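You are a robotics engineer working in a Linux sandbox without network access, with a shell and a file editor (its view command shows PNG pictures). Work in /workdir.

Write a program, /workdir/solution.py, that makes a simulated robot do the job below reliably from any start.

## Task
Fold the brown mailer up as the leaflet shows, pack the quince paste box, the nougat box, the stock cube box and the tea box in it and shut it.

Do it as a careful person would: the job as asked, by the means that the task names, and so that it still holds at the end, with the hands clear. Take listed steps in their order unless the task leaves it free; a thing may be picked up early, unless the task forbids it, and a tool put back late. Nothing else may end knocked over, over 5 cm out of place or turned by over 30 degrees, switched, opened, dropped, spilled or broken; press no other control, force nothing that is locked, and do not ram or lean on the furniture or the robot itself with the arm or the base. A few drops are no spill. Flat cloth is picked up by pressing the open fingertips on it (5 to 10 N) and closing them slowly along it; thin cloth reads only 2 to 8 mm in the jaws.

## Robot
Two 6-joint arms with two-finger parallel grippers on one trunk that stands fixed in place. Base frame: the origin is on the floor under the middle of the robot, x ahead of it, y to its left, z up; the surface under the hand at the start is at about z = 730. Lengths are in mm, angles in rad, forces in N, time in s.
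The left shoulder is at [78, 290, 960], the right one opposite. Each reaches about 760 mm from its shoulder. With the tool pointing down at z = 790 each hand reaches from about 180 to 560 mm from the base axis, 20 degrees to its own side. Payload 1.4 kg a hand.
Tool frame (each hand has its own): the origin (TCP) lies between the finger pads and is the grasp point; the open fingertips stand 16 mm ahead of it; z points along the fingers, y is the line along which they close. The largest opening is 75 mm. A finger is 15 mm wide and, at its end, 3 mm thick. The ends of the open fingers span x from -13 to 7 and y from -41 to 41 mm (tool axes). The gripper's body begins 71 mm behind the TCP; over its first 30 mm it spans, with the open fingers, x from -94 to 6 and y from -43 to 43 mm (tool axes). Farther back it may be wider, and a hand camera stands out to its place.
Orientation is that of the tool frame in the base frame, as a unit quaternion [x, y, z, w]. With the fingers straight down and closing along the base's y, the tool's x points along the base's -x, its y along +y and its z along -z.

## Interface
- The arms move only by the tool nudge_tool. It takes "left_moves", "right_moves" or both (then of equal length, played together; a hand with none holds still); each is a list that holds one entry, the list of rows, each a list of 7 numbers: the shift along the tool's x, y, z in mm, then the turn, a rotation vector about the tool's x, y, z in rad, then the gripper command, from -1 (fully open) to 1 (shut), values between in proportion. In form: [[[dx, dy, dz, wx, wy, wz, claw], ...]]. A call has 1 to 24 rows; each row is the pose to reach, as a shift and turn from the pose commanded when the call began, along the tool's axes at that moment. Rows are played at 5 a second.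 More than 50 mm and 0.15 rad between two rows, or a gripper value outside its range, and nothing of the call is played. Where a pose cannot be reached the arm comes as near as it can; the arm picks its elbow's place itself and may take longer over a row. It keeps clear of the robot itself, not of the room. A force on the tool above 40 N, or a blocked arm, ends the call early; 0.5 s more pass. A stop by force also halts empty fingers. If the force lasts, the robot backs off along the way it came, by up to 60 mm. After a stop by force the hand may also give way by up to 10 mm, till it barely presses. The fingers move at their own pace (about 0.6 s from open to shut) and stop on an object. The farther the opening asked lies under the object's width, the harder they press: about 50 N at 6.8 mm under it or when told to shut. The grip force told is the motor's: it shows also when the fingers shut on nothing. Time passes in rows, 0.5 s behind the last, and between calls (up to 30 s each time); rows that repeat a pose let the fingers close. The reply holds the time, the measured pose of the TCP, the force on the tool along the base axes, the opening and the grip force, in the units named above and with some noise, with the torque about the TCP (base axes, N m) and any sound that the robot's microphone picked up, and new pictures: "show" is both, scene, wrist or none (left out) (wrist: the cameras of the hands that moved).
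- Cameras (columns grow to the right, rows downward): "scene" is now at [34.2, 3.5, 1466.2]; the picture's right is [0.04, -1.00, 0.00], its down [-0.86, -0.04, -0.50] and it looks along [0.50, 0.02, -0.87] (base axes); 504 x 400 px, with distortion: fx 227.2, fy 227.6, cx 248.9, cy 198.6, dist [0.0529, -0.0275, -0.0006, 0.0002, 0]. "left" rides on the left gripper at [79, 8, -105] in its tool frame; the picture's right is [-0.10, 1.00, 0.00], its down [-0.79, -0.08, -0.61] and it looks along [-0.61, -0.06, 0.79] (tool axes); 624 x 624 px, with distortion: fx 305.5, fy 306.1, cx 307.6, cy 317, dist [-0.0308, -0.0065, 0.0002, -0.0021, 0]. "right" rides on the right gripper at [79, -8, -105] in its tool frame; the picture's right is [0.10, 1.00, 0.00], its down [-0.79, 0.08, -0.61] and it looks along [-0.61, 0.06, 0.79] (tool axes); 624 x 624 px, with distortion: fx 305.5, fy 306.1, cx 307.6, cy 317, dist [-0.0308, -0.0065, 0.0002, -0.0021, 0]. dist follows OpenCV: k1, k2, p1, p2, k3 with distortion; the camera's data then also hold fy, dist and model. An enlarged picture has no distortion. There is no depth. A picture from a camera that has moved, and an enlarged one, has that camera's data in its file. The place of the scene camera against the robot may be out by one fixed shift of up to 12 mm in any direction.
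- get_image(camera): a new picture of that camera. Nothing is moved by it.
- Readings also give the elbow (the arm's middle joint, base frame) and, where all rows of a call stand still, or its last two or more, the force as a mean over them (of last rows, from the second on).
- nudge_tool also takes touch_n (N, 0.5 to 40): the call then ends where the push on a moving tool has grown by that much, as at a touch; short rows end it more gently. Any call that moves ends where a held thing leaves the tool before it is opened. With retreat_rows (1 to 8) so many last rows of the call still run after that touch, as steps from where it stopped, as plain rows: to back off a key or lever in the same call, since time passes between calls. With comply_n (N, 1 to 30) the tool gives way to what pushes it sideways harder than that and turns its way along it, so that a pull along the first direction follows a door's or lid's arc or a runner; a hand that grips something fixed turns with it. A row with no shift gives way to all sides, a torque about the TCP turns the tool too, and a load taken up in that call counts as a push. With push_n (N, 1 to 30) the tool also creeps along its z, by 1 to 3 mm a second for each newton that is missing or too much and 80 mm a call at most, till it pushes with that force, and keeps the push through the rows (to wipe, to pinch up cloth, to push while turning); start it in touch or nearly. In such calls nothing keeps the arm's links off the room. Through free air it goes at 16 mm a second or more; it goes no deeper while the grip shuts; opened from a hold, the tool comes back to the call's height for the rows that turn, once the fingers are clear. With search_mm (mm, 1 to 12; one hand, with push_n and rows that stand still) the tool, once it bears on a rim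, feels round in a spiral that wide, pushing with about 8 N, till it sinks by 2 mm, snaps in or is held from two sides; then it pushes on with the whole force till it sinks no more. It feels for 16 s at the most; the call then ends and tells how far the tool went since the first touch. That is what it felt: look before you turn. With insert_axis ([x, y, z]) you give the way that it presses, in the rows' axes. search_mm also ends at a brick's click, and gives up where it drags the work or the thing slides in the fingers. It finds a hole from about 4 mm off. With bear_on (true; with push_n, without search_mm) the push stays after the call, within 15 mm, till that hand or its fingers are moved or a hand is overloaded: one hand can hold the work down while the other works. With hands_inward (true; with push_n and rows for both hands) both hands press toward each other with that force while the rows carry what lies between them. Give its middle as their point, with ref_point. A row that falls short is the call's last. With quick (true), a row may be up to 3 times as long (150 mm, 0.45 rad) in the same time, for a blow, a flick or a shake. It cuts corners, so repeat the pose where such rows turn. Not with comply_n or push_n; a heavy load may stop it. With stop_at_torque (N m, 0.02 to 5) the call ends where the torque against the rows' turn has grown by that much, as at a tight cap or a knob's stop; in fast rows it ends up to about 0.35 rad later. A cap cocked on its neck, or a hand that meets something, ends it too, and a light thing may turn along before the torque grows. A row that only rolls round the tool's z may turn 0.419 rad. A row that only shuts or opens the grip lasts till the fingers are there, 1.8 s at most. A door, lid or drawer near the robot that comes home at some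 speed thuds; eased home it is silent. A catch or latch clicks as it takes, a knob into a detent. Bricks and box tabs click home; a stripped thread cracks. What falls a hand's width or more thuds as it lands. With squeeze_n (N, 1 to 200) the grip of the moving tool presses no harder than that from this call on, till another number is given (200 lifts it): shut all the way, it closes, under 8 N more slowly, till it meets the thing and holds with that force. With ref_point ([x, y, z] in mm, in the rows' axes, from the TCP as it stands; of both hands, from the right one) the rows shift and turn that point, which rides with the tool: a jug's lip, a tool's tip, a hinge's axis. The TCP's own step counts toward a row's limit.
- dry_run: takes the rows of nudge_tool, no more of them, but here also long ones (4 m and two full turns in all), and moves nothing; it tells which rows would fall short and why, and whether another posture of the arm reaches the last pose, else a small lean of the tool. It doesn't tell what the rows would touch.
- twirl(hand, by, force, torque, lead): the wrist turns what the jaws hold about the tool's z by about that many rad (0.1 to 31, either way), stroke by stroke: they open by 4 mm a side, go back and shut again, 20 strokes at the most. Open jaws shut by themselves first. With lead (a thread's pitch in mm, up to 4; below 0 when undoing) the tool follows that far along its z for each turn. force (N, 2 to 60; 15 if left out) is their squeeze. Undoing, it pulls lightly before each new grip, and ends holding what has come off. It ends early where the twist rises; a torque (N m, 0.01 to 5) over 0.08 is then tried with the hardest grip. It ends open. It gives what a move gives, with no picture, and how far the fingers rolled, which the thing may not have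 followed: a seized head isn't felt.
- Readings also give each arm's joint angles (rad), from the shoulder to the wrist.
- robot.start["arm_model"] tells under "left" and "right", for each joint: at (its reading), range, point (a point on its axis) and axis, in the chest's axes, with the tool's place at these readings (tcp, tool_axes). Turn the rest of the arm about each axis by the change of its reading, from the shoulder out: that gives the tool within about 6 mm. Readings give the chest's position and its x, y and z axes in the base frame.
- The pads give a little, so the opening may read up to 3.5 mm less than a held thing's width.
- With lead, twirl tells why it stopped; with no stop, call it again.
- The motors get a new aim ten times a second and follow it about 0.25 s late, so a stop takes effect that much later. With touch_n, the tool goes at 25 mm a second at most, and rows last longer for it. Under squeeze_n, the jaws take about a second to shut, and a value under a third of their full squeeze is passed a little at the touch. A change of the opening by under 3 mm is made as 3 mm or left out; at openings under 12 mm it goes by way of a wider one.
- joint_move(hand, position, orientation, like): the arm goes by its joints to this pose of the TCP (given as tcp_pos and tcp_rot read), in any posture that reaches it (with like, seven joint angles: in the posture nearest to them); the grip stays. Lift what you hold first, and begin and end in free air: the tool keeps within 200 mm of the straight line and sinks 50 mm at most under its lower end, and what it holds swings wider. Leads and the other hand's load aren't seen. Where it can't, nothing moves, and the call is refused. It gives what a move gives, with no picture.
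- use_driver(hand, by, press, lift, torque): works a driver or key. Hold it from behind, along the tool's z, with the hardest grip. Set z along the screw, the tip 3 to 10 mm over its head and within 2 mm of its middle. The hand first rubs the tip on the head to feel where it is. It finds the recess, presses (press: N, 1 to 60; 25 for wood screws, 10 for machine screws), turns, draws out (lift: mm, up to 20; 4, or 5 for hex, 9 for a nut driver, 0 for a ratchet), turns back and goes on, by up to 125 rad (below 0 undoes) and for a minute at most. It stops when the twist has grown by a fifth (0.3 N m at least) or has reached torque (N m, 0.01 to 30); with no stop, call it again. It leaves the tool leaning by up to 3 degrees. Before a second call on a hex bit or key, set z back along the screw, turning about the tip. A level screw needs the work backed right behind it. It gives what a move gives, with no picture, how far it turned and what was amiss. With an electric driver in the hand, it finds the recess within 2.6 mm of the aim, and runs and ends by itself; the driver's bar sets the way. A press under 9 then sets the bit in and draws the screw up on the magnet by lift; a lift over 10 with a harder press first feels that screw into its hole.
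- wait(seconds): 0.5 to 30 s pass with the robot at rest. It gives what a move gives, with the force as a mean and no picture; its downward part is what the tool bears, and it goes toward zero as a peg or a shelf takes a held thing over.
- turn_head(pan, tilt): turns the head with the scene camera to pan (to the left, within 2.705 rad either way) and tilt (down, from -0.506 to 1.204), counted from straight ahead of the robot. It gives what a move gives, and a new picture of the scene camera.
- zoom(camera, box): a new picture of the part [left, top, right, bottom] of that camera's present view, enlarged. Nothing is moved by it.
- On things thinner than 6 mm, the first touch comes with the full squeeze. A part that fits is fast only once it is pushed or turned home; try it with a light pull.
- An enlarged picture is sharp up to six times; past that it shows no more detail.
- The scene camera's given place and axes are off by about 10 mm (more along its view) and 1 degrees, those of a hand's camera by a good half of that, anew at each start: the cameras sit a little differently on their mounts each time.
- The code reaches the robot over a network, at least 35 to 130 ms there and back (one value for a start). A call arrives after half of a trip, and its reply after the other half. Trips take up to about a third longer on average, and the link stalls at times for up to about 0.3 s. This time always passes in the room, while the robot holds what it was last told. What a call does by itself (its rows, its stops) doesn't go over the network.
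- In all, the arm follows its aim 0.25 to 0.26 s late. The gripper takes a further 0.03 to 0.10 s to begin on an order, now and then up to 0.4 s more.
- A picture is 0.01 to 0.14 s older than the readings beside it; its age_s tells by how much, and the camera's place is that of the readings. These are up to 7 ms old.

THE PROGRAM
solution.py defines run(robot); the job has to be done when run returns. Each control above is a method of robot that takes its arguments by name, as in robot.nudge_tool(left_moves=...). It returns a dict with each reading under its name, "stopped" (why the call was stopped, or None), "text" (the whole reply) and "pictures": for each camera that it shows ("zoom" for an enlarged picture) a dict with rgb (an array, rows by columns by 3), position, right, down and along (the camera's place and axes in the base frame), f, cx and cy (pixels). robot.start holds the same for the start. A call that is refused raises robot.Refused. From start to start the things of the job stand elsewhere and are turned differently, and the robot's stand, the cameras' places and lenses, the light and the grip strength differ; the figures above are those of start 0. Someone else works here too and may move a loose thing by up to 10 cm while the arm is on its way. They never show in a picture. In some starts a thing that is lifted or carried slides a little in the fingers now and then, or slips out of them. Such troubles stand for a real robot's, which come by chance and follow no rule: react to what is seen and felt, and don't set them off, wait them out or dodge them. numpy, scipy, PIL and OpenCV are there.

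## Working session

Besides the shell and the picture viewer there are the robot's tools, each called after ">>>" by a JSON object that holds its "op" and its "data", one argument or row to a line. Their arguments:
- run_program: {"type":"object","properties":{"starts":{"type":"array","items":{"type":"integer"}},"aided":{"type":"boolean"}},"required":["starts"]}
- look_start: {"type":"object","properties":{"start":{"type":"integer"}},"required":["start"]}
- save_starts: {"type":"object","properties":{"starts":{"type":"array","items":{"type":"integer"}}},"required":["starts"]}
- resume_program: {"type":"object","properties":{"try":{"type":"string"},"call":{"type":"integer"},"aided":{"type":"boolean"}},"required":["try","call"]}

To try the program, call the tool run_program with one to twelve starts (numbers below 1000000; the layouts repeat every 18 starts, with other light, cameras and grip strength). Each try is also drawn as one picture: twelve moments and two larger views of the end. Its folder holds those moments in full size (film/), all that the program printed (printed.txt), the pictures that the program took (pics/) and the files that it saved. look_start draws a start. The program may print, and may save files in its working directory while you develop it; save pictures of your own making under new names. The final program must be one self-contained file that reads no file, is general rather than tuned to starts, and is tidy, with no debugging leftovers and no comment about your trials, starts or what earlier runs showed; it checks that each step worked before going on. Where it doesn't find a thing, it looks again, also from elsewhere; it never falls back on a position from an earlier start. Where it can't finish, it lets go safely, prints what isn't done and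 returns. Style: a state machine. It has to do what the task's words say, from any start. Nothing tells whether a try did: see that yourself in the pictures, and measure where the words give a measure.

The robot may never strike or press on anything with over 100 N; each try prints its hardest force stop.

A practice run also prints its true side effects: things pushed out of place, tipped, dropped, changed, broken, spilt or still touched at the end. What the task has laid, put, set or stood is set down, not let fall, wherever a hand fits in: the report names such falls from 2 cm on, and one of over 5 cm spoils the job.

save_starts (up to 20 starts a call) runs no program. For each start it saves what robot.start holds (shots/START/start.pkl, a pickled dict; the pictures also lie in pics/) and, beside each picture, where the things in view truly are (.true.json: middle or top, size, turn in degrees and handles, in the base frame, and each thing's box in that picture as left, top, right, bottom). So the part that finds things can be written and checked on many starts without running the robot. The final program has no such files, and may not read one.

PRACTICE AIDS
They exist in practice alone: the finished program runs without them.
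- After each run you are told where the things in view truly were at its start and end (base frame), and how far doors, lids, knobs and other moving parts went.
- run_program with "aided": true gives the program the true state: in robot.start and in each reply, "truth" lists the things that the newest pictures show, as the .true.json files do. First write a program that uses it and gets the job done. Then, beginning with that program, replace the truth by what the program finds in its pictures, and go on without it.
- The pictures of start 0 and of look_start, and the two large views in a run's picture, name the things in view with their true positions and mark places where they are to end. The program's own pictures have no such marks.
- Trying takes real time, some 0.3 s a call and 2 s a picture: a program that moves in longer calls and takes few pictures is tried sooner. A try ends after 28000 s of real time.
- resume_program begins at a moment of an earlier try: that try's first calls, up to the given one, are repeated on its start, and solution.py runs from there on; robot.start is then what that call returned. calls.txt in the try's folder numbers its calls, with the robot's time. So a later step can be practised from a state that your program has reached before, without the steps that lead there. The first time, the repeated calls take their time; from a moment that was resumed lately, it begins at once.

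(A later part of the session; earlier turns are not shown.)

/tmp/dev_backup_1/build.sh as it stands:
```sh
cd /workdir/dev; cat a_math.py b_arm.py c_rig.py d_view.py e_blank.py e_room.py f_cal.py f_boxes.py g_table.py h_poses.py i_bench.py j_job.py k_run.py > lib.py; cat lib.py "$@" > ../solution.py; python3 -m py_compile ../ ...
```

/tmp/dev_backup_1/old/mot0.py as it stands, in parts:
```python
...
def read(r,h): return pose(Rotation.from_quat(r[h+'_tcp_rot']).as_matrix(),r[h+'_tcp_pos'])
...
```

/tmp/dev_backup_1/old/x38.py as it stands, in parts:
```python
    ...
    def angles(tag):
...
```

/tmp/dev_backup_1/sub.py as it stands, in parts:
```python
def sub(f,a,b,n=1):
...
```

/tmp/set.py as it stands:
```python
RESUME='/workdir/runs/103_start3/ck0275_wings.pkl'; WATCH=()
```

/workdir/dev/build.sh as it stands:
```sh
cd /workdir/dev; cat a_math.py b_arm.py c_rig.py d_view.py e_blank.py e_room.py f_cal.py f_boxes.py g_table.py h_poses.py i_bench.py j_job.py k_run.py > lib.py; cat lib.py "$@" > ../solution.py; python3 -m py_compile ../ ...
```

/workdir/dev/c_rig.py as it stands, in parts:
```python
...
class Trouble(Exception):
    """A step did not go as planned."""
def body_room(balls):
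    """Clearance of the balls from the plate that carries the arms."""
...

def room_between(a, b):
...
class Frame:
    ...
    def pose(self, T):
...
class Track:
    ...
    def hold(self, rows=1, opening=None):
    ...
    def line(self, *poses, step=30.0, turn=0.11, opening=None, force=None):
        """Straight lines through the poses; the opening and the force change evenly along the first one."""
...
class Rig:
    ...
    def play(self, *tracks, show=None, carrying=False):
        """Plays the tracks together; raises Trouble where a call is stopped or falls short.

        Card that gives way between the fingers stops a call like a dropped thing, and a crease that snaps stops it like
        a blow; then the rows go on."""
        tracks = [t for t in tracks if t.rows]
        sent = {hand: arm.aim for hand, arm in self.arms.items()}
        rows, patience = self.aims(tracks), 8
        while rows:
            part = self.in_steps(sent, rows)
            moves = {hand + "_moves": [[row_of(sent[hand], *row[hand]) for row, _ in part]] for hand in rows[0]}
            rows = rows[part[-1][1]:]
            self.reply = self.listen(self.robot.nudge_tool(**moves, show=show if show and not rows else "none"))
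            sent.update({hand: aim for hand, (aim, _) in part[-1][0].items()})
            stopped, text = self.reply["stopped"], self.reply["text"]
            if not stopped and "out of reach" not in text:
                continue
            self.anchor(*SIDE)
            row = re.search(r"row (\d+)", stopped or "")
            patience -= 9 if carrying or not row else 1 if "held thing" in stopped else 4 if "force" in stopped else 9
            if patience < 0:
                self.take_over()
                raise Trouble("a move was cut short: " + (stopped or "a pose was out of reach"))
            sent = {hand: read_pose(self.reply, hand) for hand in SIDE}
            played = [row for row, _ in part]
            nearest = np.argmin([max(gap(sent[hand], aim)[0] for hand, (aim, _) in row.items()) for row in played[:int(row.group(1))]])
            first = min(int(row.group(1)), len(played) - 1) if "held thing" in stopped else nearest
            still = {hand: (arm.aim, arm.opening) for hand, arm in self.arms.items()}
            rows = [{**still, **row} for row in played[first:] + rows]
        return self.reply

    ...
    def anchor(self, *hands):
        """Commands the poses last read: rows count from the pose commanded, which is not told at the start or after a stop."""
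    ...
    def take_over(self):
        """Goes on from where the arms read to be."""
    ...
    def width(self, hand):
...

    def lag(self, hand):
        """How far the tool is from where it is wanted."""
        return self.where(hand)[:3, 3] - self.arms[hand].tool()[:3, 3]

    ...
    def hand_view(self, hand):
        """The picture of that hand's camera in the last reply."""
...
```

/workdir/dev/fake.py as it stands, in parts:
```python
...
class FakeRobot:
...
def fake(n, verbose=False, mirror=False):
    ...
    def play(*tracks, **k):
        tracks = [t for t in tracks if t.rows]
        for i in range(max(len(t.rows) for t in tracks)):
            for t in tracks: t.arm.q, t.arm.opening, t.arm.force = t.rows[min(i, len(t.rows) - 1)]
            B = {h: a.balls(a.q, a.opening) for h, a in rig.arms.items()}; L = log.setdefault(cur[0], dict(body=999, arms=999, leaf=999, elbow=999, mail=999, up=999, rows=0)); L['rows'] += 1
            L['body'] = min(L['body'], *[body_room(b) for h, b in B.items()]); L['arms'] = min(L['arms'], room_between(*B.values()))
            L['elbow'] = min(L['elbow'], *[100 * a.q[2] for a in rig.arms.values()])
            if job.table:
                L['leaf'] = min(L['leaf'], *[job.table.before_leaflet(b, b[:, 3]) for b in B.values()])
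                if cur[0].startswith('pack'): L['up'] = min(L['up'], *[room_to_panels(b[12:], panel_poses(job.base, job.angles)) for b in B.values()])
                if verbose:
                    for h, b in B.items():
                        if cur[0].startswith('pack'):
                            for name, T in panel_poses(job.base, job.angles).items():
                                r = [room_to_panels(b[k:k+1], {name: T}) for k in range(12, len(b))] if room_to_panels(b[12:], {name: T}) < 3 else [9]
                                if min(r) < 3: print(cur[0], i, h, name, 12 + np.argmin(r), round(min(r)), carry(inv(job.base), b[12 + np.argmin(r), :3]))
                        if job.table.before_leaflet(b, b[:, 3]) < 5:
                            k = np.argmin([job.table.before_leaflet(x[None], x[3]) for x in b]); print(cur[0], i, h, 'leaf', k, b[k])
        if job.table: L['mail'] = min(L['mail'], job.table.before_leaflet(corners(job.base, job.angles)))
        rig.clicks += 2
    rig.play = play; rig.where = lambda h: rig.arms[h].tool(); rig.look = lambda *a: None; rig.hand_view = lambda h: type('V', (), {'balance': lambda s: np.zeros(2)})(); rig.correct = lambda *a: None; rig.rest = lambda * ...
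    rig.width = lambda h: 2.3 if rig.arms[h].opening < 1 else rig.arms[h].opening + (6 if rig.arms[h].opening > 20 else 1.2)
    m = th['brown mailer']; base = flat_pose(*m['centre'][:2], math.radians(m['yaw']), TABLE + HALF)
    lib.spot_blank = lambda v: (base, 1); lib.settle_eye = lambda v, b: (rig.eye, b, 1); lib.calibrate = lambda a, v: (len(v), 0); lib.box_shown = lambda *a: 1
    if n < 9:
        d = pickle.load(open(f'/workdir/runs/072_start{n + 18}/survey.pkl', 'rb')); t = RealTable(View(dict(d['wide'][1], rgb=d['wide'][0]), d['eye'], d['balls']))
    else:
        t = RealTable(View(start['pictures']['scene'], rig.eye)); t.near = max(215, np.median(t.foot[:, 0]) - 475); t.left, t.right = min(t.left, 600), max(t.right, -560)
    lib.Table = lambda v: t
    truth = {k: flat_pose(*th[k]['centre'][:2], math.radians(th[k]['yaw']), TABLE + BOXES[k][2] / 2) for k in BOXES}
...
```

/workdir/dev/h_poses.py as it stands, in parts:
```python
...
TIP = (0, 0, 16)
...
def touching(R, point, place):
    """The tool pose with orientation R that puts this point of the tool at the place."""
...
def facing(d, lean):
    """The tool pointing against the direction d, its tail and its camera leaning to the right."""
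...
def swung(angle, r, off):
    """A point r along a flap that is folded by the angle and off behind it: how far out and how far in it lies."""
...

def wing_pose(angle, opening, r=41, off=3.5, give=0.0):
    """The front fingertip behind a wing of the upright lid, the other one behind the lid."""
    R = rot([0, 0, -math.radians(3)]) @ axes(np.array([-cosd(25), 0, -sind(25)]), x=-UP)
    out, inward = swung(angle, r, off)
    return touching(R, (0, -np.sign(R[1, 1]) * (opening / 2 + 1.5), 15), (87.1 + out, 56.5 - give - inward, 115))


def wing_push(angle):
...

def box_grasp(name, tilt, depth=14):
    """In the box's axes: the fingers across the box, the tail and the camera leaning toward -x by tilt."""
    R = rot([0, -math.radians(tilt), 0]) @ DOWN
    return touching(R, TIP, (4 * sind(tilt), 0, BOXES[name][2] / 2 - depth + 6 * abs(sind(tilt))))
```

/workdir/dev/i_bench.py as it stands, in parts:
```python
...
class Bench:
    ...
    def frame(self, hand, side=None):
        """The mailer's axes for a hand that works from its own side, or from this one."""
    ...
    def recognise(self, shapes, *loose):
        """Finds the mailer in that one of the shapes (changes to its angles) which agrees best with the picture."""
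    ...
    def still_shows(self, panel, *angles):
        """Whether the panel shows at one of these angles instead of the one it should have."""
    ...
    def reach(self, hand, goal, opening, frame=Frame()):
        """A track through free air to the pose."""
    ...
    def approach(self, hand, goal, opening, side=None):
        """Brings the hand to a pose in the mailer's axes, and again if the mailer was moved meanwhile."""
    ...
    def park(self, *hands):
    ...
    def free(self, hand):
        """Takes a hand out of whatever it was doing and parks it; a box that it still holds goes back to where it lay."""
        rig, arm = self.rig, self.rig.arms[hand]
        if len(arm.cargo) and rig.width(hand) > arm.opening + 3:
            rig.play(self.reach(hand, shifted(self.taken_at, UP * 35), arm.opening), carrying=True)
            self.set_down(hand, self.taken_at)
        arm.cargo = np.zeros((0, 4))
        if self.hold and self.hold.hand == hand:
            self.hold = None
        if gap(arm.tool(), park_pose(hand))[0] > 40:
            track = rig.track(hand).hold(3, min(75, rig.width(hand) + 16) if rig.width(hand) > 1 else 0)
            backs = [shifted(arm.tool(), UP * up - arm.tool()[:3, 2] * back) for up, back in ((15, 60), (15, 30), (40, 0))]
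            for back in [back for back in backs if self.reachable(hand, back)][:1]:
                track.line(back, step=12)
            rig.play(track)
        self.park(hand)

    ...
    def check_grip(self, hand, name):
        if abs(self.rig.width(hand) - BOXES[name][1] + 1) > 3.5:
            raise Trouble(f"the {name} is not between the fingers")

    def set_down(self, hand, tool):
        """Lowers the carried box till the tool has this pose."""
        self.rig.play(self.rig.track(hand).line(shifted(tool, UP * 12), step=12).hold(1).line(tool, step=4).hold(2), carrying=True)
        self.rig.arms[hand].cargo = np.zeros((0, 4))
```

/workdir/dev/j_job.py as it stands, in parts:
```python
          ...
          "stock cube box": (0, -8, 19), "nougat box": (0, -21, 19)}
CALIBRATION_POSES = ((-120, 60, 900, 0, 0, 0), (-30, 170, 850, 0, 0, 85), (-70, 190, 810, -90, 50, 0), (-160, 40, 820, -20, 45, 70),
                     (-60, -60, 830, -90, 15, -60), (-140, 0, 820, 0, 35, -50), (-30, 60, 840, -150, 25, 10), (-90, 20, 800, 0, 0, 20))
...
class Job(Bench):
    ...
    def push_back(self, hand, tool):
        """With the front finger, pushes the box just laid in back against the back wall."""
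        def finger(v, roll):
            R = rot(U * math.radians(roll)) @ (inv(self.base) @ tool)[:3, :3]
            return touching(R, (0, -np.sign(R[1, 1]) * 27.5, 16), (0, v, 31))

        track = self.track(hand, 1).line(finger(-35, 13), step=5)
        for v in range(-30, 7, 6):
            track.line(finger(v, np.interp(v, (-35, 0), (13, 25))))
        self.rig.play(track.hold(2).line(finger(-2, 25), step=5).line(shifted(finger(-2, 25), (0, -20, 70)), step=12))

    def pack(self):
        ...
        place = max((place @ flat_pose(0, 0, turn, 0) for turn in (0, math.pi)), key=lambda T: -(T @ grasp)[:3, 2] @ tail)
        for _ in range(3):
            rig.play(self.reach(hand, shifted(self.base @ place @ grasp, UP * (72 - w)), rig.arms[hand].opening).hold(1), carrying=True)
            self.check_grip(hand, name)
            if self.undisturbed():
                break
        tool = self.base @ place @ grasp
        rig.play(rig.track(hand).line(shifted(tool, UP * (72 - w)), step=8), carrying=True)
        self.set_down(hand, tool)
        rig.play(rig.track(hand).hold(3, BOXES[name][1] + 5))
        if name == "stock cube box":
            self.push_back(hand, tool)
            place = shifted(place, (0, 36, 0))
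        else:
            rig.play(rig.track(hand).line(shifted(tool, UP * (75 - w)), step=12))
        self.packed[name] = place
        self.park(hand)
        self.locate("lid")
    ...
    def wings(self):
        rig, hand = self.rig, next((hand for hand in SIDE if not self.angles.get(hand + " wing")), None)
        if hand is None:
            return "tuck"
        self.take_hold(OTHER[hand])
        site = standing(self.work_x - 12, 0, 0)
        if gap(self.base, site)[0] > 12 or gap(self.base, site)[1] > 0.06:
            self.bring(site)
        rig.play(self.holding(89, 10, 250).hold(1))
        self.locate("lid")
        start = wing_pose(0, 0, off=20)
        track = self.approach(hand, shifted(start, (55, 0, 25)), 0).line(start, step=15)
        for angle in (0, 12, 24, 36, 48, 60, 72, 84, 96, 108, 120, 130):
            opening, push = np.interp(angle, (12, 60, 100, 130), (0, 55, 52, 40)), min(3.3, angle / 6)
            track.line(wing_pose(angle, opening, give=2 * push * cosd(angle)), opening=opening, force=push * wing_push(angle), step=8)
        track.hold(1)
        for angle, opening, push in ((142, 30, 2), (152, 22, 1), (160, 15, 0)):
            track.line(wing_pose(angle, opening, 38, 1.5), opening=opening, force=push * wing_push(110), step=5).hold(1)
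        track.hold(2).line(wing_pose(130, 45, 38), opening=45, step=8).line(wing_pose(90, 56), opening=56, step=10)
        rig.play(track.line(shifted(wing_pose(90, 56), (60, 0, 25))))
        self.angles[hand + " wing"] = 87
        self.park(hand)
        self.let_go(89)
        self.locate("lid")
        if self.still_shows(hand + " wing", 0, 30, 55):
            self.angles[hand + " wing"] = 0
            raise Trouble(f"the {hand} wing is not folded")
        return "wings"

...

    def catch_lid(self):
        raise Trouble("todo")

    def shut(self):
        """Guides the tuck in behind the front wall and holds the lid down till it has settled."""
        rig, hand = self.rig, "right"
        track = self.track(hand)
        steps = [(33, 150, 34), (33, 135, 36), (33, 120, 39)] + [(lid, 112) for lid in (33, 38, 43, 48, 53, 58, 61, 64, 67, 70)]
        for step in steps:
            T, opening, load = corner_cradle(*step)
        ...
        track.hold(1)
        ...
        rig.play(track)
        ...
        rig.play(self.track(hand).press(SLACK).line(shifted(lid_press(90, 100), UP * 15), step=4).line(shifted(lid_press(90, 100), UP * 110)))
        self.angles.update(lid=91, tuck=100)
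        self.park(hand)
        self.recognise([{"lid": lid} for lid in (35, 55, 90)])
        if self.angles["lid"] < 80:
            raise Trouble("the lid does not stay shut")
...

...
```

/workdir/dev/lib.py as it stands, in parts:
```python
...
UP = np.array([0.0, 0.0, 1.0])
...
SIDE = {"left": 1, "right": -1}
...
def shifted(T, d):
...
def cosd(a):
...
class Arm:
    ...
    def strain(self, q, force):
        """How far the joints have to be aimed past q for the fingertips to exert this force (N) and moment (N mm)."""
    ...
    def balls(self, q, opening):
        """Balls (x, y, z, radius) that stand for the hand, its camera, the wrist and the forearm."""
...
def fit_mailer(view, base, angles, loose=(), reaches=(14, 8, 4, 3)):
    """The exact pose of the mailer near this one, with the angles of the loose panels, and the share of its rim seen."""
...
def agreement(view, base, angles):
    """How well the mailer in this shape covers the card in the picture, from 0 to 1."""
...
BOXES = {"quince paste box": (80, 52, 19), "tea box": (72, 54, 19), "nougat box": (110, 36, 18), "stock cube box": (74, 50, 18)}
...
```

View /tmp/m.png

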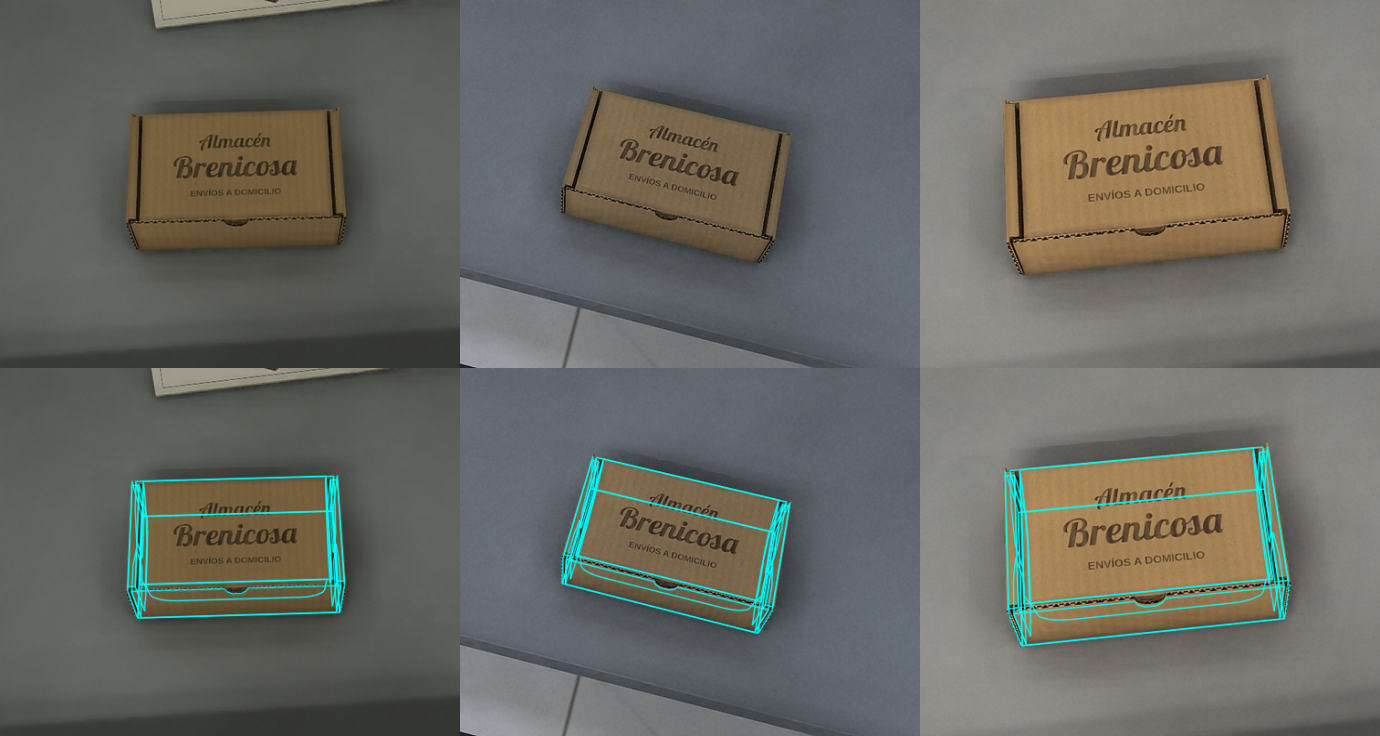

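```bash
cd /workdir/dev; cat > /tmp/e.py <<'E'
from sub import sub
# out of reach rows are skipped
sub('c_rig.py', '''            stopped, text = self.reply["stopped"], self.reply["text"]
            if not stopped and "out of reach" not in text:
                continue
            self.anchor(*SIDE)
            row = re.search(r"row (\\d+)", stopped or "")
            patience -= 9 if carrying or not row else 1 if "held thing" in stopped else 4 if "force" in stopped else 9
            if patience < 0:
                self.take_over()
                raise Trouble("a move was cut short: " + (stopped or "a pose was out of reach"))
''', '''            why = self.reply["stopped"] or "".join(re.findall("out of reach.*", self.reply["text"]))
            if not why:
                continue
            self.anchor(*SIDE)
            row, costs = re.search(r"row (\\d+)", why), {"out of reach": 3} if carrying else {"out of reach": 2, "held thing": 1, "force": 4}
            patience -= next((cost for word, cost in costs.items() if word in why and row), 9)
            if patience < 0:
                self.take_over()
                raise Trouble("a move was cut short: " + why)
''')
sub('c_rig.py', 'first = min(int(row.group(1)), len(played) - 1) if "held thing" in stopped else nearest', 'first = nearest if "force" in why else min(int(row.group(1)), len(played) - 1)')
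sub('c_rig.py', '''        Card that gives way between the fingers stops a call like a dropped thing, and a crease that snaps stops it like
        a blow; then the rows go on."""''', '''        Card that gives way between the fingers stops a call like a dropped thing, a crease that snaps stops it like a
        blow, and a single row may be out of reach; a few times over, the rows then go on."""''')
sub('c_rig.py', '''    def lag(self, hand):''', '''    def squeezes(self, hand):
        return self.reply[hand + "_finger_force"] > 10

    def lag(self, hand):''')
# grips
sub('i_bench.py', '''        if abs(self.rig.width(hand) - BOXES[name][1] + 1) > 3.5:''', '''        if not self.rig.squeezes(hand) or abs(self.rig.width(hand) - BOXES[name][1]) > 6.5:''')
sub('i_bench.py', '''if len(arm.cargo) and rig.width(hand) > arm.opening + 3:''', '''if len(arm.cargo) and rig.squeezes(hand):''')
sub('i_bench.py', '''    def set_down(self, hand, tool):
        """Lowers the carried box till the tool has this pose."""
        self.rig.play(self.rig.track(hand).line(shifted(tool, UP * 12), step=12).hold(1).line(tool, step=4).hold(2), carrying=True)
        self.rig.arms[hand].cargo = np.zeros((0, 4))''', '''    def set_down(self, hand, tool, way=(12 * UP,)):
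        """Lowers the carried box, by way of these shifts from it, till the tool has this pose."""
        first, *others = [shifted(tool, d) for d in way]
        self.rig.play(self.rig.track(hand).line(first, step=12).hold(1).line(*others, tool, step=4).hold(2), carrying=True)
        if self.rig.lag(hand)[2] > 10:
            raise Trouble("the box has landed on something")
        self.rig.arms[hand].cargo = np.zeros((0, 4))''')
sub('j_job.py', '''        self.set_down(hand, tool)
        rig.play(rig.track(hand).hold(3, BOXES[name][1] + 5))''', '''        self.set_down(hand, tool, np.array(WAY_IN[name == "nougat box"]) @ self.base[:3, :3].T)
        rig.play(rig.track(hand).hold(3, BOXES[name][1] + 5))''')
sub('j_job.py', '''CALIBRATION_POSES =''', '''WAY_IN = (((0, 0, 12),), ((0, -1, 34), (0, -8, 22), (0, -7, 15)))           # straight down, and round the box before it
CALIBRATION_POSES =''')
sub('j_job.py', 'return touching(R, (0, -np.sign(R[1, 1]) * 27.5, 16), (0, v, 31))', 'return touching(R, (7, -np.sign(R[1, 1]) * 27.5, 16), (0, v, 28))')
sub('j_job.py', 'for v in range(-30, 7, 6):', 'for v in range(-30, 13, 6):')
# wings
sub('h_poses.py', 'def wing_pose(angle, opening, r=41, off=3.5, give=0.0):', 'def wing_pose(angle, opening=50, off=3.5, give=0.0):')
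sub('h_poses.py', '''    out, inward = swung(angle, r, off)
    return touching(R, (0, -np.sign(R[1, 1])''', '''    out, inward = swung(angle, 36, off)
    return touching(R, (0, -np.sign(R[1, 1])''')
s = open('j_job.py').read()
a = s.index('        start = wing_pose(0, 0, off=20)'); b = s.index('        self.angles[hand + " wing"] = 87')
s = s[:a] + '''        start = wing_pose(0, off=20)
        track = self.approach(hand, shifted(start, (55, 0, 25)), 50).line(start, step=15)
        for angle in range(0, 121, 12):
            push = min(3.6, angle / 6)
            track.line(wing_pose(angle, give=2 * push * cosd(angle)), force=push * wing_push(angle), step=8)
        for angle, opening, push in ((130, 38, 3), (142, 28, 2), (152, 20, 1), (159, 15, 0)):
            track.line(wing_pose(angle, opening, 1.5), opening=opening, force=push * wing_push(110), step=5).hold(1)
        rig.play(track.hold(3))
        track, pressed = self.track(hand).line(wing_pose(130, 42), opening=42, step=8), rig.width(hand) < 20
        rig.play(track.line(wing_pose(90, 58, 9), opening=58, step=10).hold(1).line(shifted(wing_pose(90, 58, 9), (60, 0, 25))))
''' + s[b:]
s = s.replace('self.angles[hand + " wing"] = 87', 'self.angles[hand + " wing"] = 90').replace('if self.still_shows(hand + " wing", 0, 30, 55):', 'if not pressed or self.still_shows(hand + " wing", 0, 30, 55):')
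s = s.replace('''        self.angles.update(lid=91, tuck=100)
        self.park(hand)
        self.recognise([{"lid": lid} for lid in (35, 55, 90)])
        if self.angles["lid"] < 80:''', '''        self.angles.update(lid=60, tuck=100)
        self.see_lid([{"lid": lid} for lid in (35, 55, 75, 90)])
        if self.angles["lid"] < 84:''')
s = s.replace('''    def catch_lid(self):''', '''    def see_lid(self, shapes):
        """From above, the lid hardly changes the mailer's outline: a hand's camera looks at it from the side."""
        self.rig.play(self.reach("right", LID_VIEW, 75, self.frame("right")).hold(2), show="wrist")
        view = self.rig.hand_view("right")
        self.park("right")
        fits = [fit_mailer(view, self.base, {**self.angles, **shape}, ("lid",)) for shape in shapes]
        self.angles = max(fits, key=lambda fit: agreement(view, *fit[:2]) + 0.2 * fit[2])[1]

    def catch_lid(self):''')
open('j_job.py', 'w').write(s)
sub('h_poses.py', '''def box_grasp(''', '''LID_VIEW = touching(facing(UP, 42), TIP, (140, -10, 165))


def box_grasp(''')
sub('fake.py', "job.recognise = lambda *a: None", "job.recognise = lambda *a: None; rig.squeezes = lambda h: True; lib.fit_mailer = lambda v, b, a, l: (b, a, a['lid']); lib.agreement = lambda *a: 1")
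sub('fake.py', "rig.width = lambda h: 2.3 if rig.arms[h].opening < 1 else rig.arms[h].opening + (6 if rig.arms[h].opening > 20 else 1.2)", "rig.width = lambda h: 2.3 if rig.arms[h].opening < 1 else rig.arms[h].opening + (6 if rig.arms[h].opening > 20 else 1.2)")
sub('fake.py', "B = {h: a.balls(a.q, a.opening) for h, a in rig.arms.items()};", "B = {h: a.balls(a.q, a.opening) for h, a in rig.arms.items()}; C = [a.balls(a.q + a.strain(a.q, a.force), a.opening) for a in rig.arms.values()];")
sub('fake.py', "L['body'] = min(L['body'], *[body_room(b) for h, b in B.items()]); L['arms'] = min(L['arms'], room_between(*B.values()))", "L['body'] = min(L['body'], *[body_room(b) for b in C]); L['arms'] = min(L['arms'], room_between(*C))")
E
PYTHONPATH=. python3 /tmp/e.py; sh build.sh; nproc; time (seq 0 17 | OMP_NUM_THREADS=1 xargs -P 6 -n 1 python3 fake.py | sort -n | cut -c1-220)
```

```text
2
0 m 1 near 280 foot 768 site 410 {'clear': 5, 'place': 2} rows 2667 70s  | tuck1:elbow=62
1 m -1 near 215 foot 634 site 385 {'clear': 5, 'place': 2} rows 2695 73s  | tuck1:elbow=62
2 m -1 near 276 foot 734 site 410 {'clear': 5, 'place': 2} rows 2612 70s  | tuck1:elbow=62
3 m 1 near 215 foot 643 site 390 {'clear': 3, 'place': 2} rows 2563 67s  | tuck1:elbow=62
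4 m 1 near 264 foot 735 site 410 {'clear': 5, 'place': 2} rows 2671 72s  | tuck1:elbow=62
5 m 1 near 280 foot 696 site 410 {'clear': 5, 'place': 2} rows 2660 71s  | tuck1:elbow=62
6 m -1 near 215 foot 640 site 390 {'clear': 5, 'place': 2} rows 2645 68s  | calibrate1:mail=5; calibrate2:mail=5; clear1:mail=5; clear2:mail=5; clear3:mail=5; clear4:mail=5; place1:mail=5; tuck1:elbow=62
7 m -1 near 215 foot 650 site 405 {'clear': 5, 'place': 2} rows 2683 69s  | tuck1:elbow=62
8 m 1 near 215 foot 612 site 410 {'clear': 5, 'place': 2} rows 2682 68s  | tuck1:elbow=62
9 m 1 near 235 foot 694 site 410 {'clear': 6, 'place': 2} rows 2716 77s  | tuck1:elbow=62
10 m 1 near 215 foot 435 site 410 {'clear': 8} rows 576 20s LOOP clear | 
11 m -1 near 215 foot 439 site 410 {'clear': 8} rows 575 21s LOOP clear | clear2:leaf=6
12 m -1 near 284 foot 749 site 410 {'clear': 4, 'place': 2} rows 2604 64s  | tuck1:elbow=62
13 m 1 near 215 foot 445 site 410 {'clear': 5, 'place': 2} rows 2653 66s  | clear4:leaf=8; walls1:leaf=6; pack3:leaf=10; tuck1:elbow=62
14 m -1 near 276 foot 321 site 410 {'clear': 8} rows 603 24s LOOP clear | calibrate1:leaf=-21; calibrate2:leaf=-21; clear1:leaf=-32; clear2:leaf=-21; clear3:leaf=-21; clear4:leaf=-21; clear5:leaf=-21; clear6:leaf=-21; cl
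15 m 1 near 297 foot 764 site 410 {'clear': 4, 'place': 2} rows 2629 36s  | tuck1:elbow=62
16 m 1 near 215 foot 531 site 410 {'clear': 5, 'place': 2} rows 2681 36s  | tuck1:elbow=62
17 m -1 near 215 foot 580 site 370 {'clear': 8} rows 582 14s LOOP clear | calibrate1:mail=-5; calibrate2:mail=-5; clear1:leaf=5 mail=-5; clear2:mail=-5; clear3:mail=-5; clear4:mail=-5; clear5:mail=-5; clear6:mail=-5; cle/workdir/dev/lib.py:1410: RuntimeWarning: divide by zero encountered in scalar divide
  way *= min(1, 80 / np.linalg.norm(way))
/workdir/dev/lib.py:1410: RuntimeWarning: divide by zero encountered in scalar divide
  way *= min(1, 80 / np.linalg.norm(way))
/workdir/dev/lib.py:1410: RuntimeWarning: divide by zero encountered in scalar divide
  way *= min(1, 80 / np.linalg.norm(way))
/workdir/dev/lib.py:1410: RuntimeWarning: divide by zero encountered in scalar divide
  way *= min(1, 80 / np.linalg.norm(way))

real	3m3.033s
user	5m57.530s
sys	0m3.256s
```

```bash
cd /workdir/dev; echo "WATCH=()" > /tmp/set.py; sh build.sh z_dev.py /tmp/set.py
```

```text
(no output)
```

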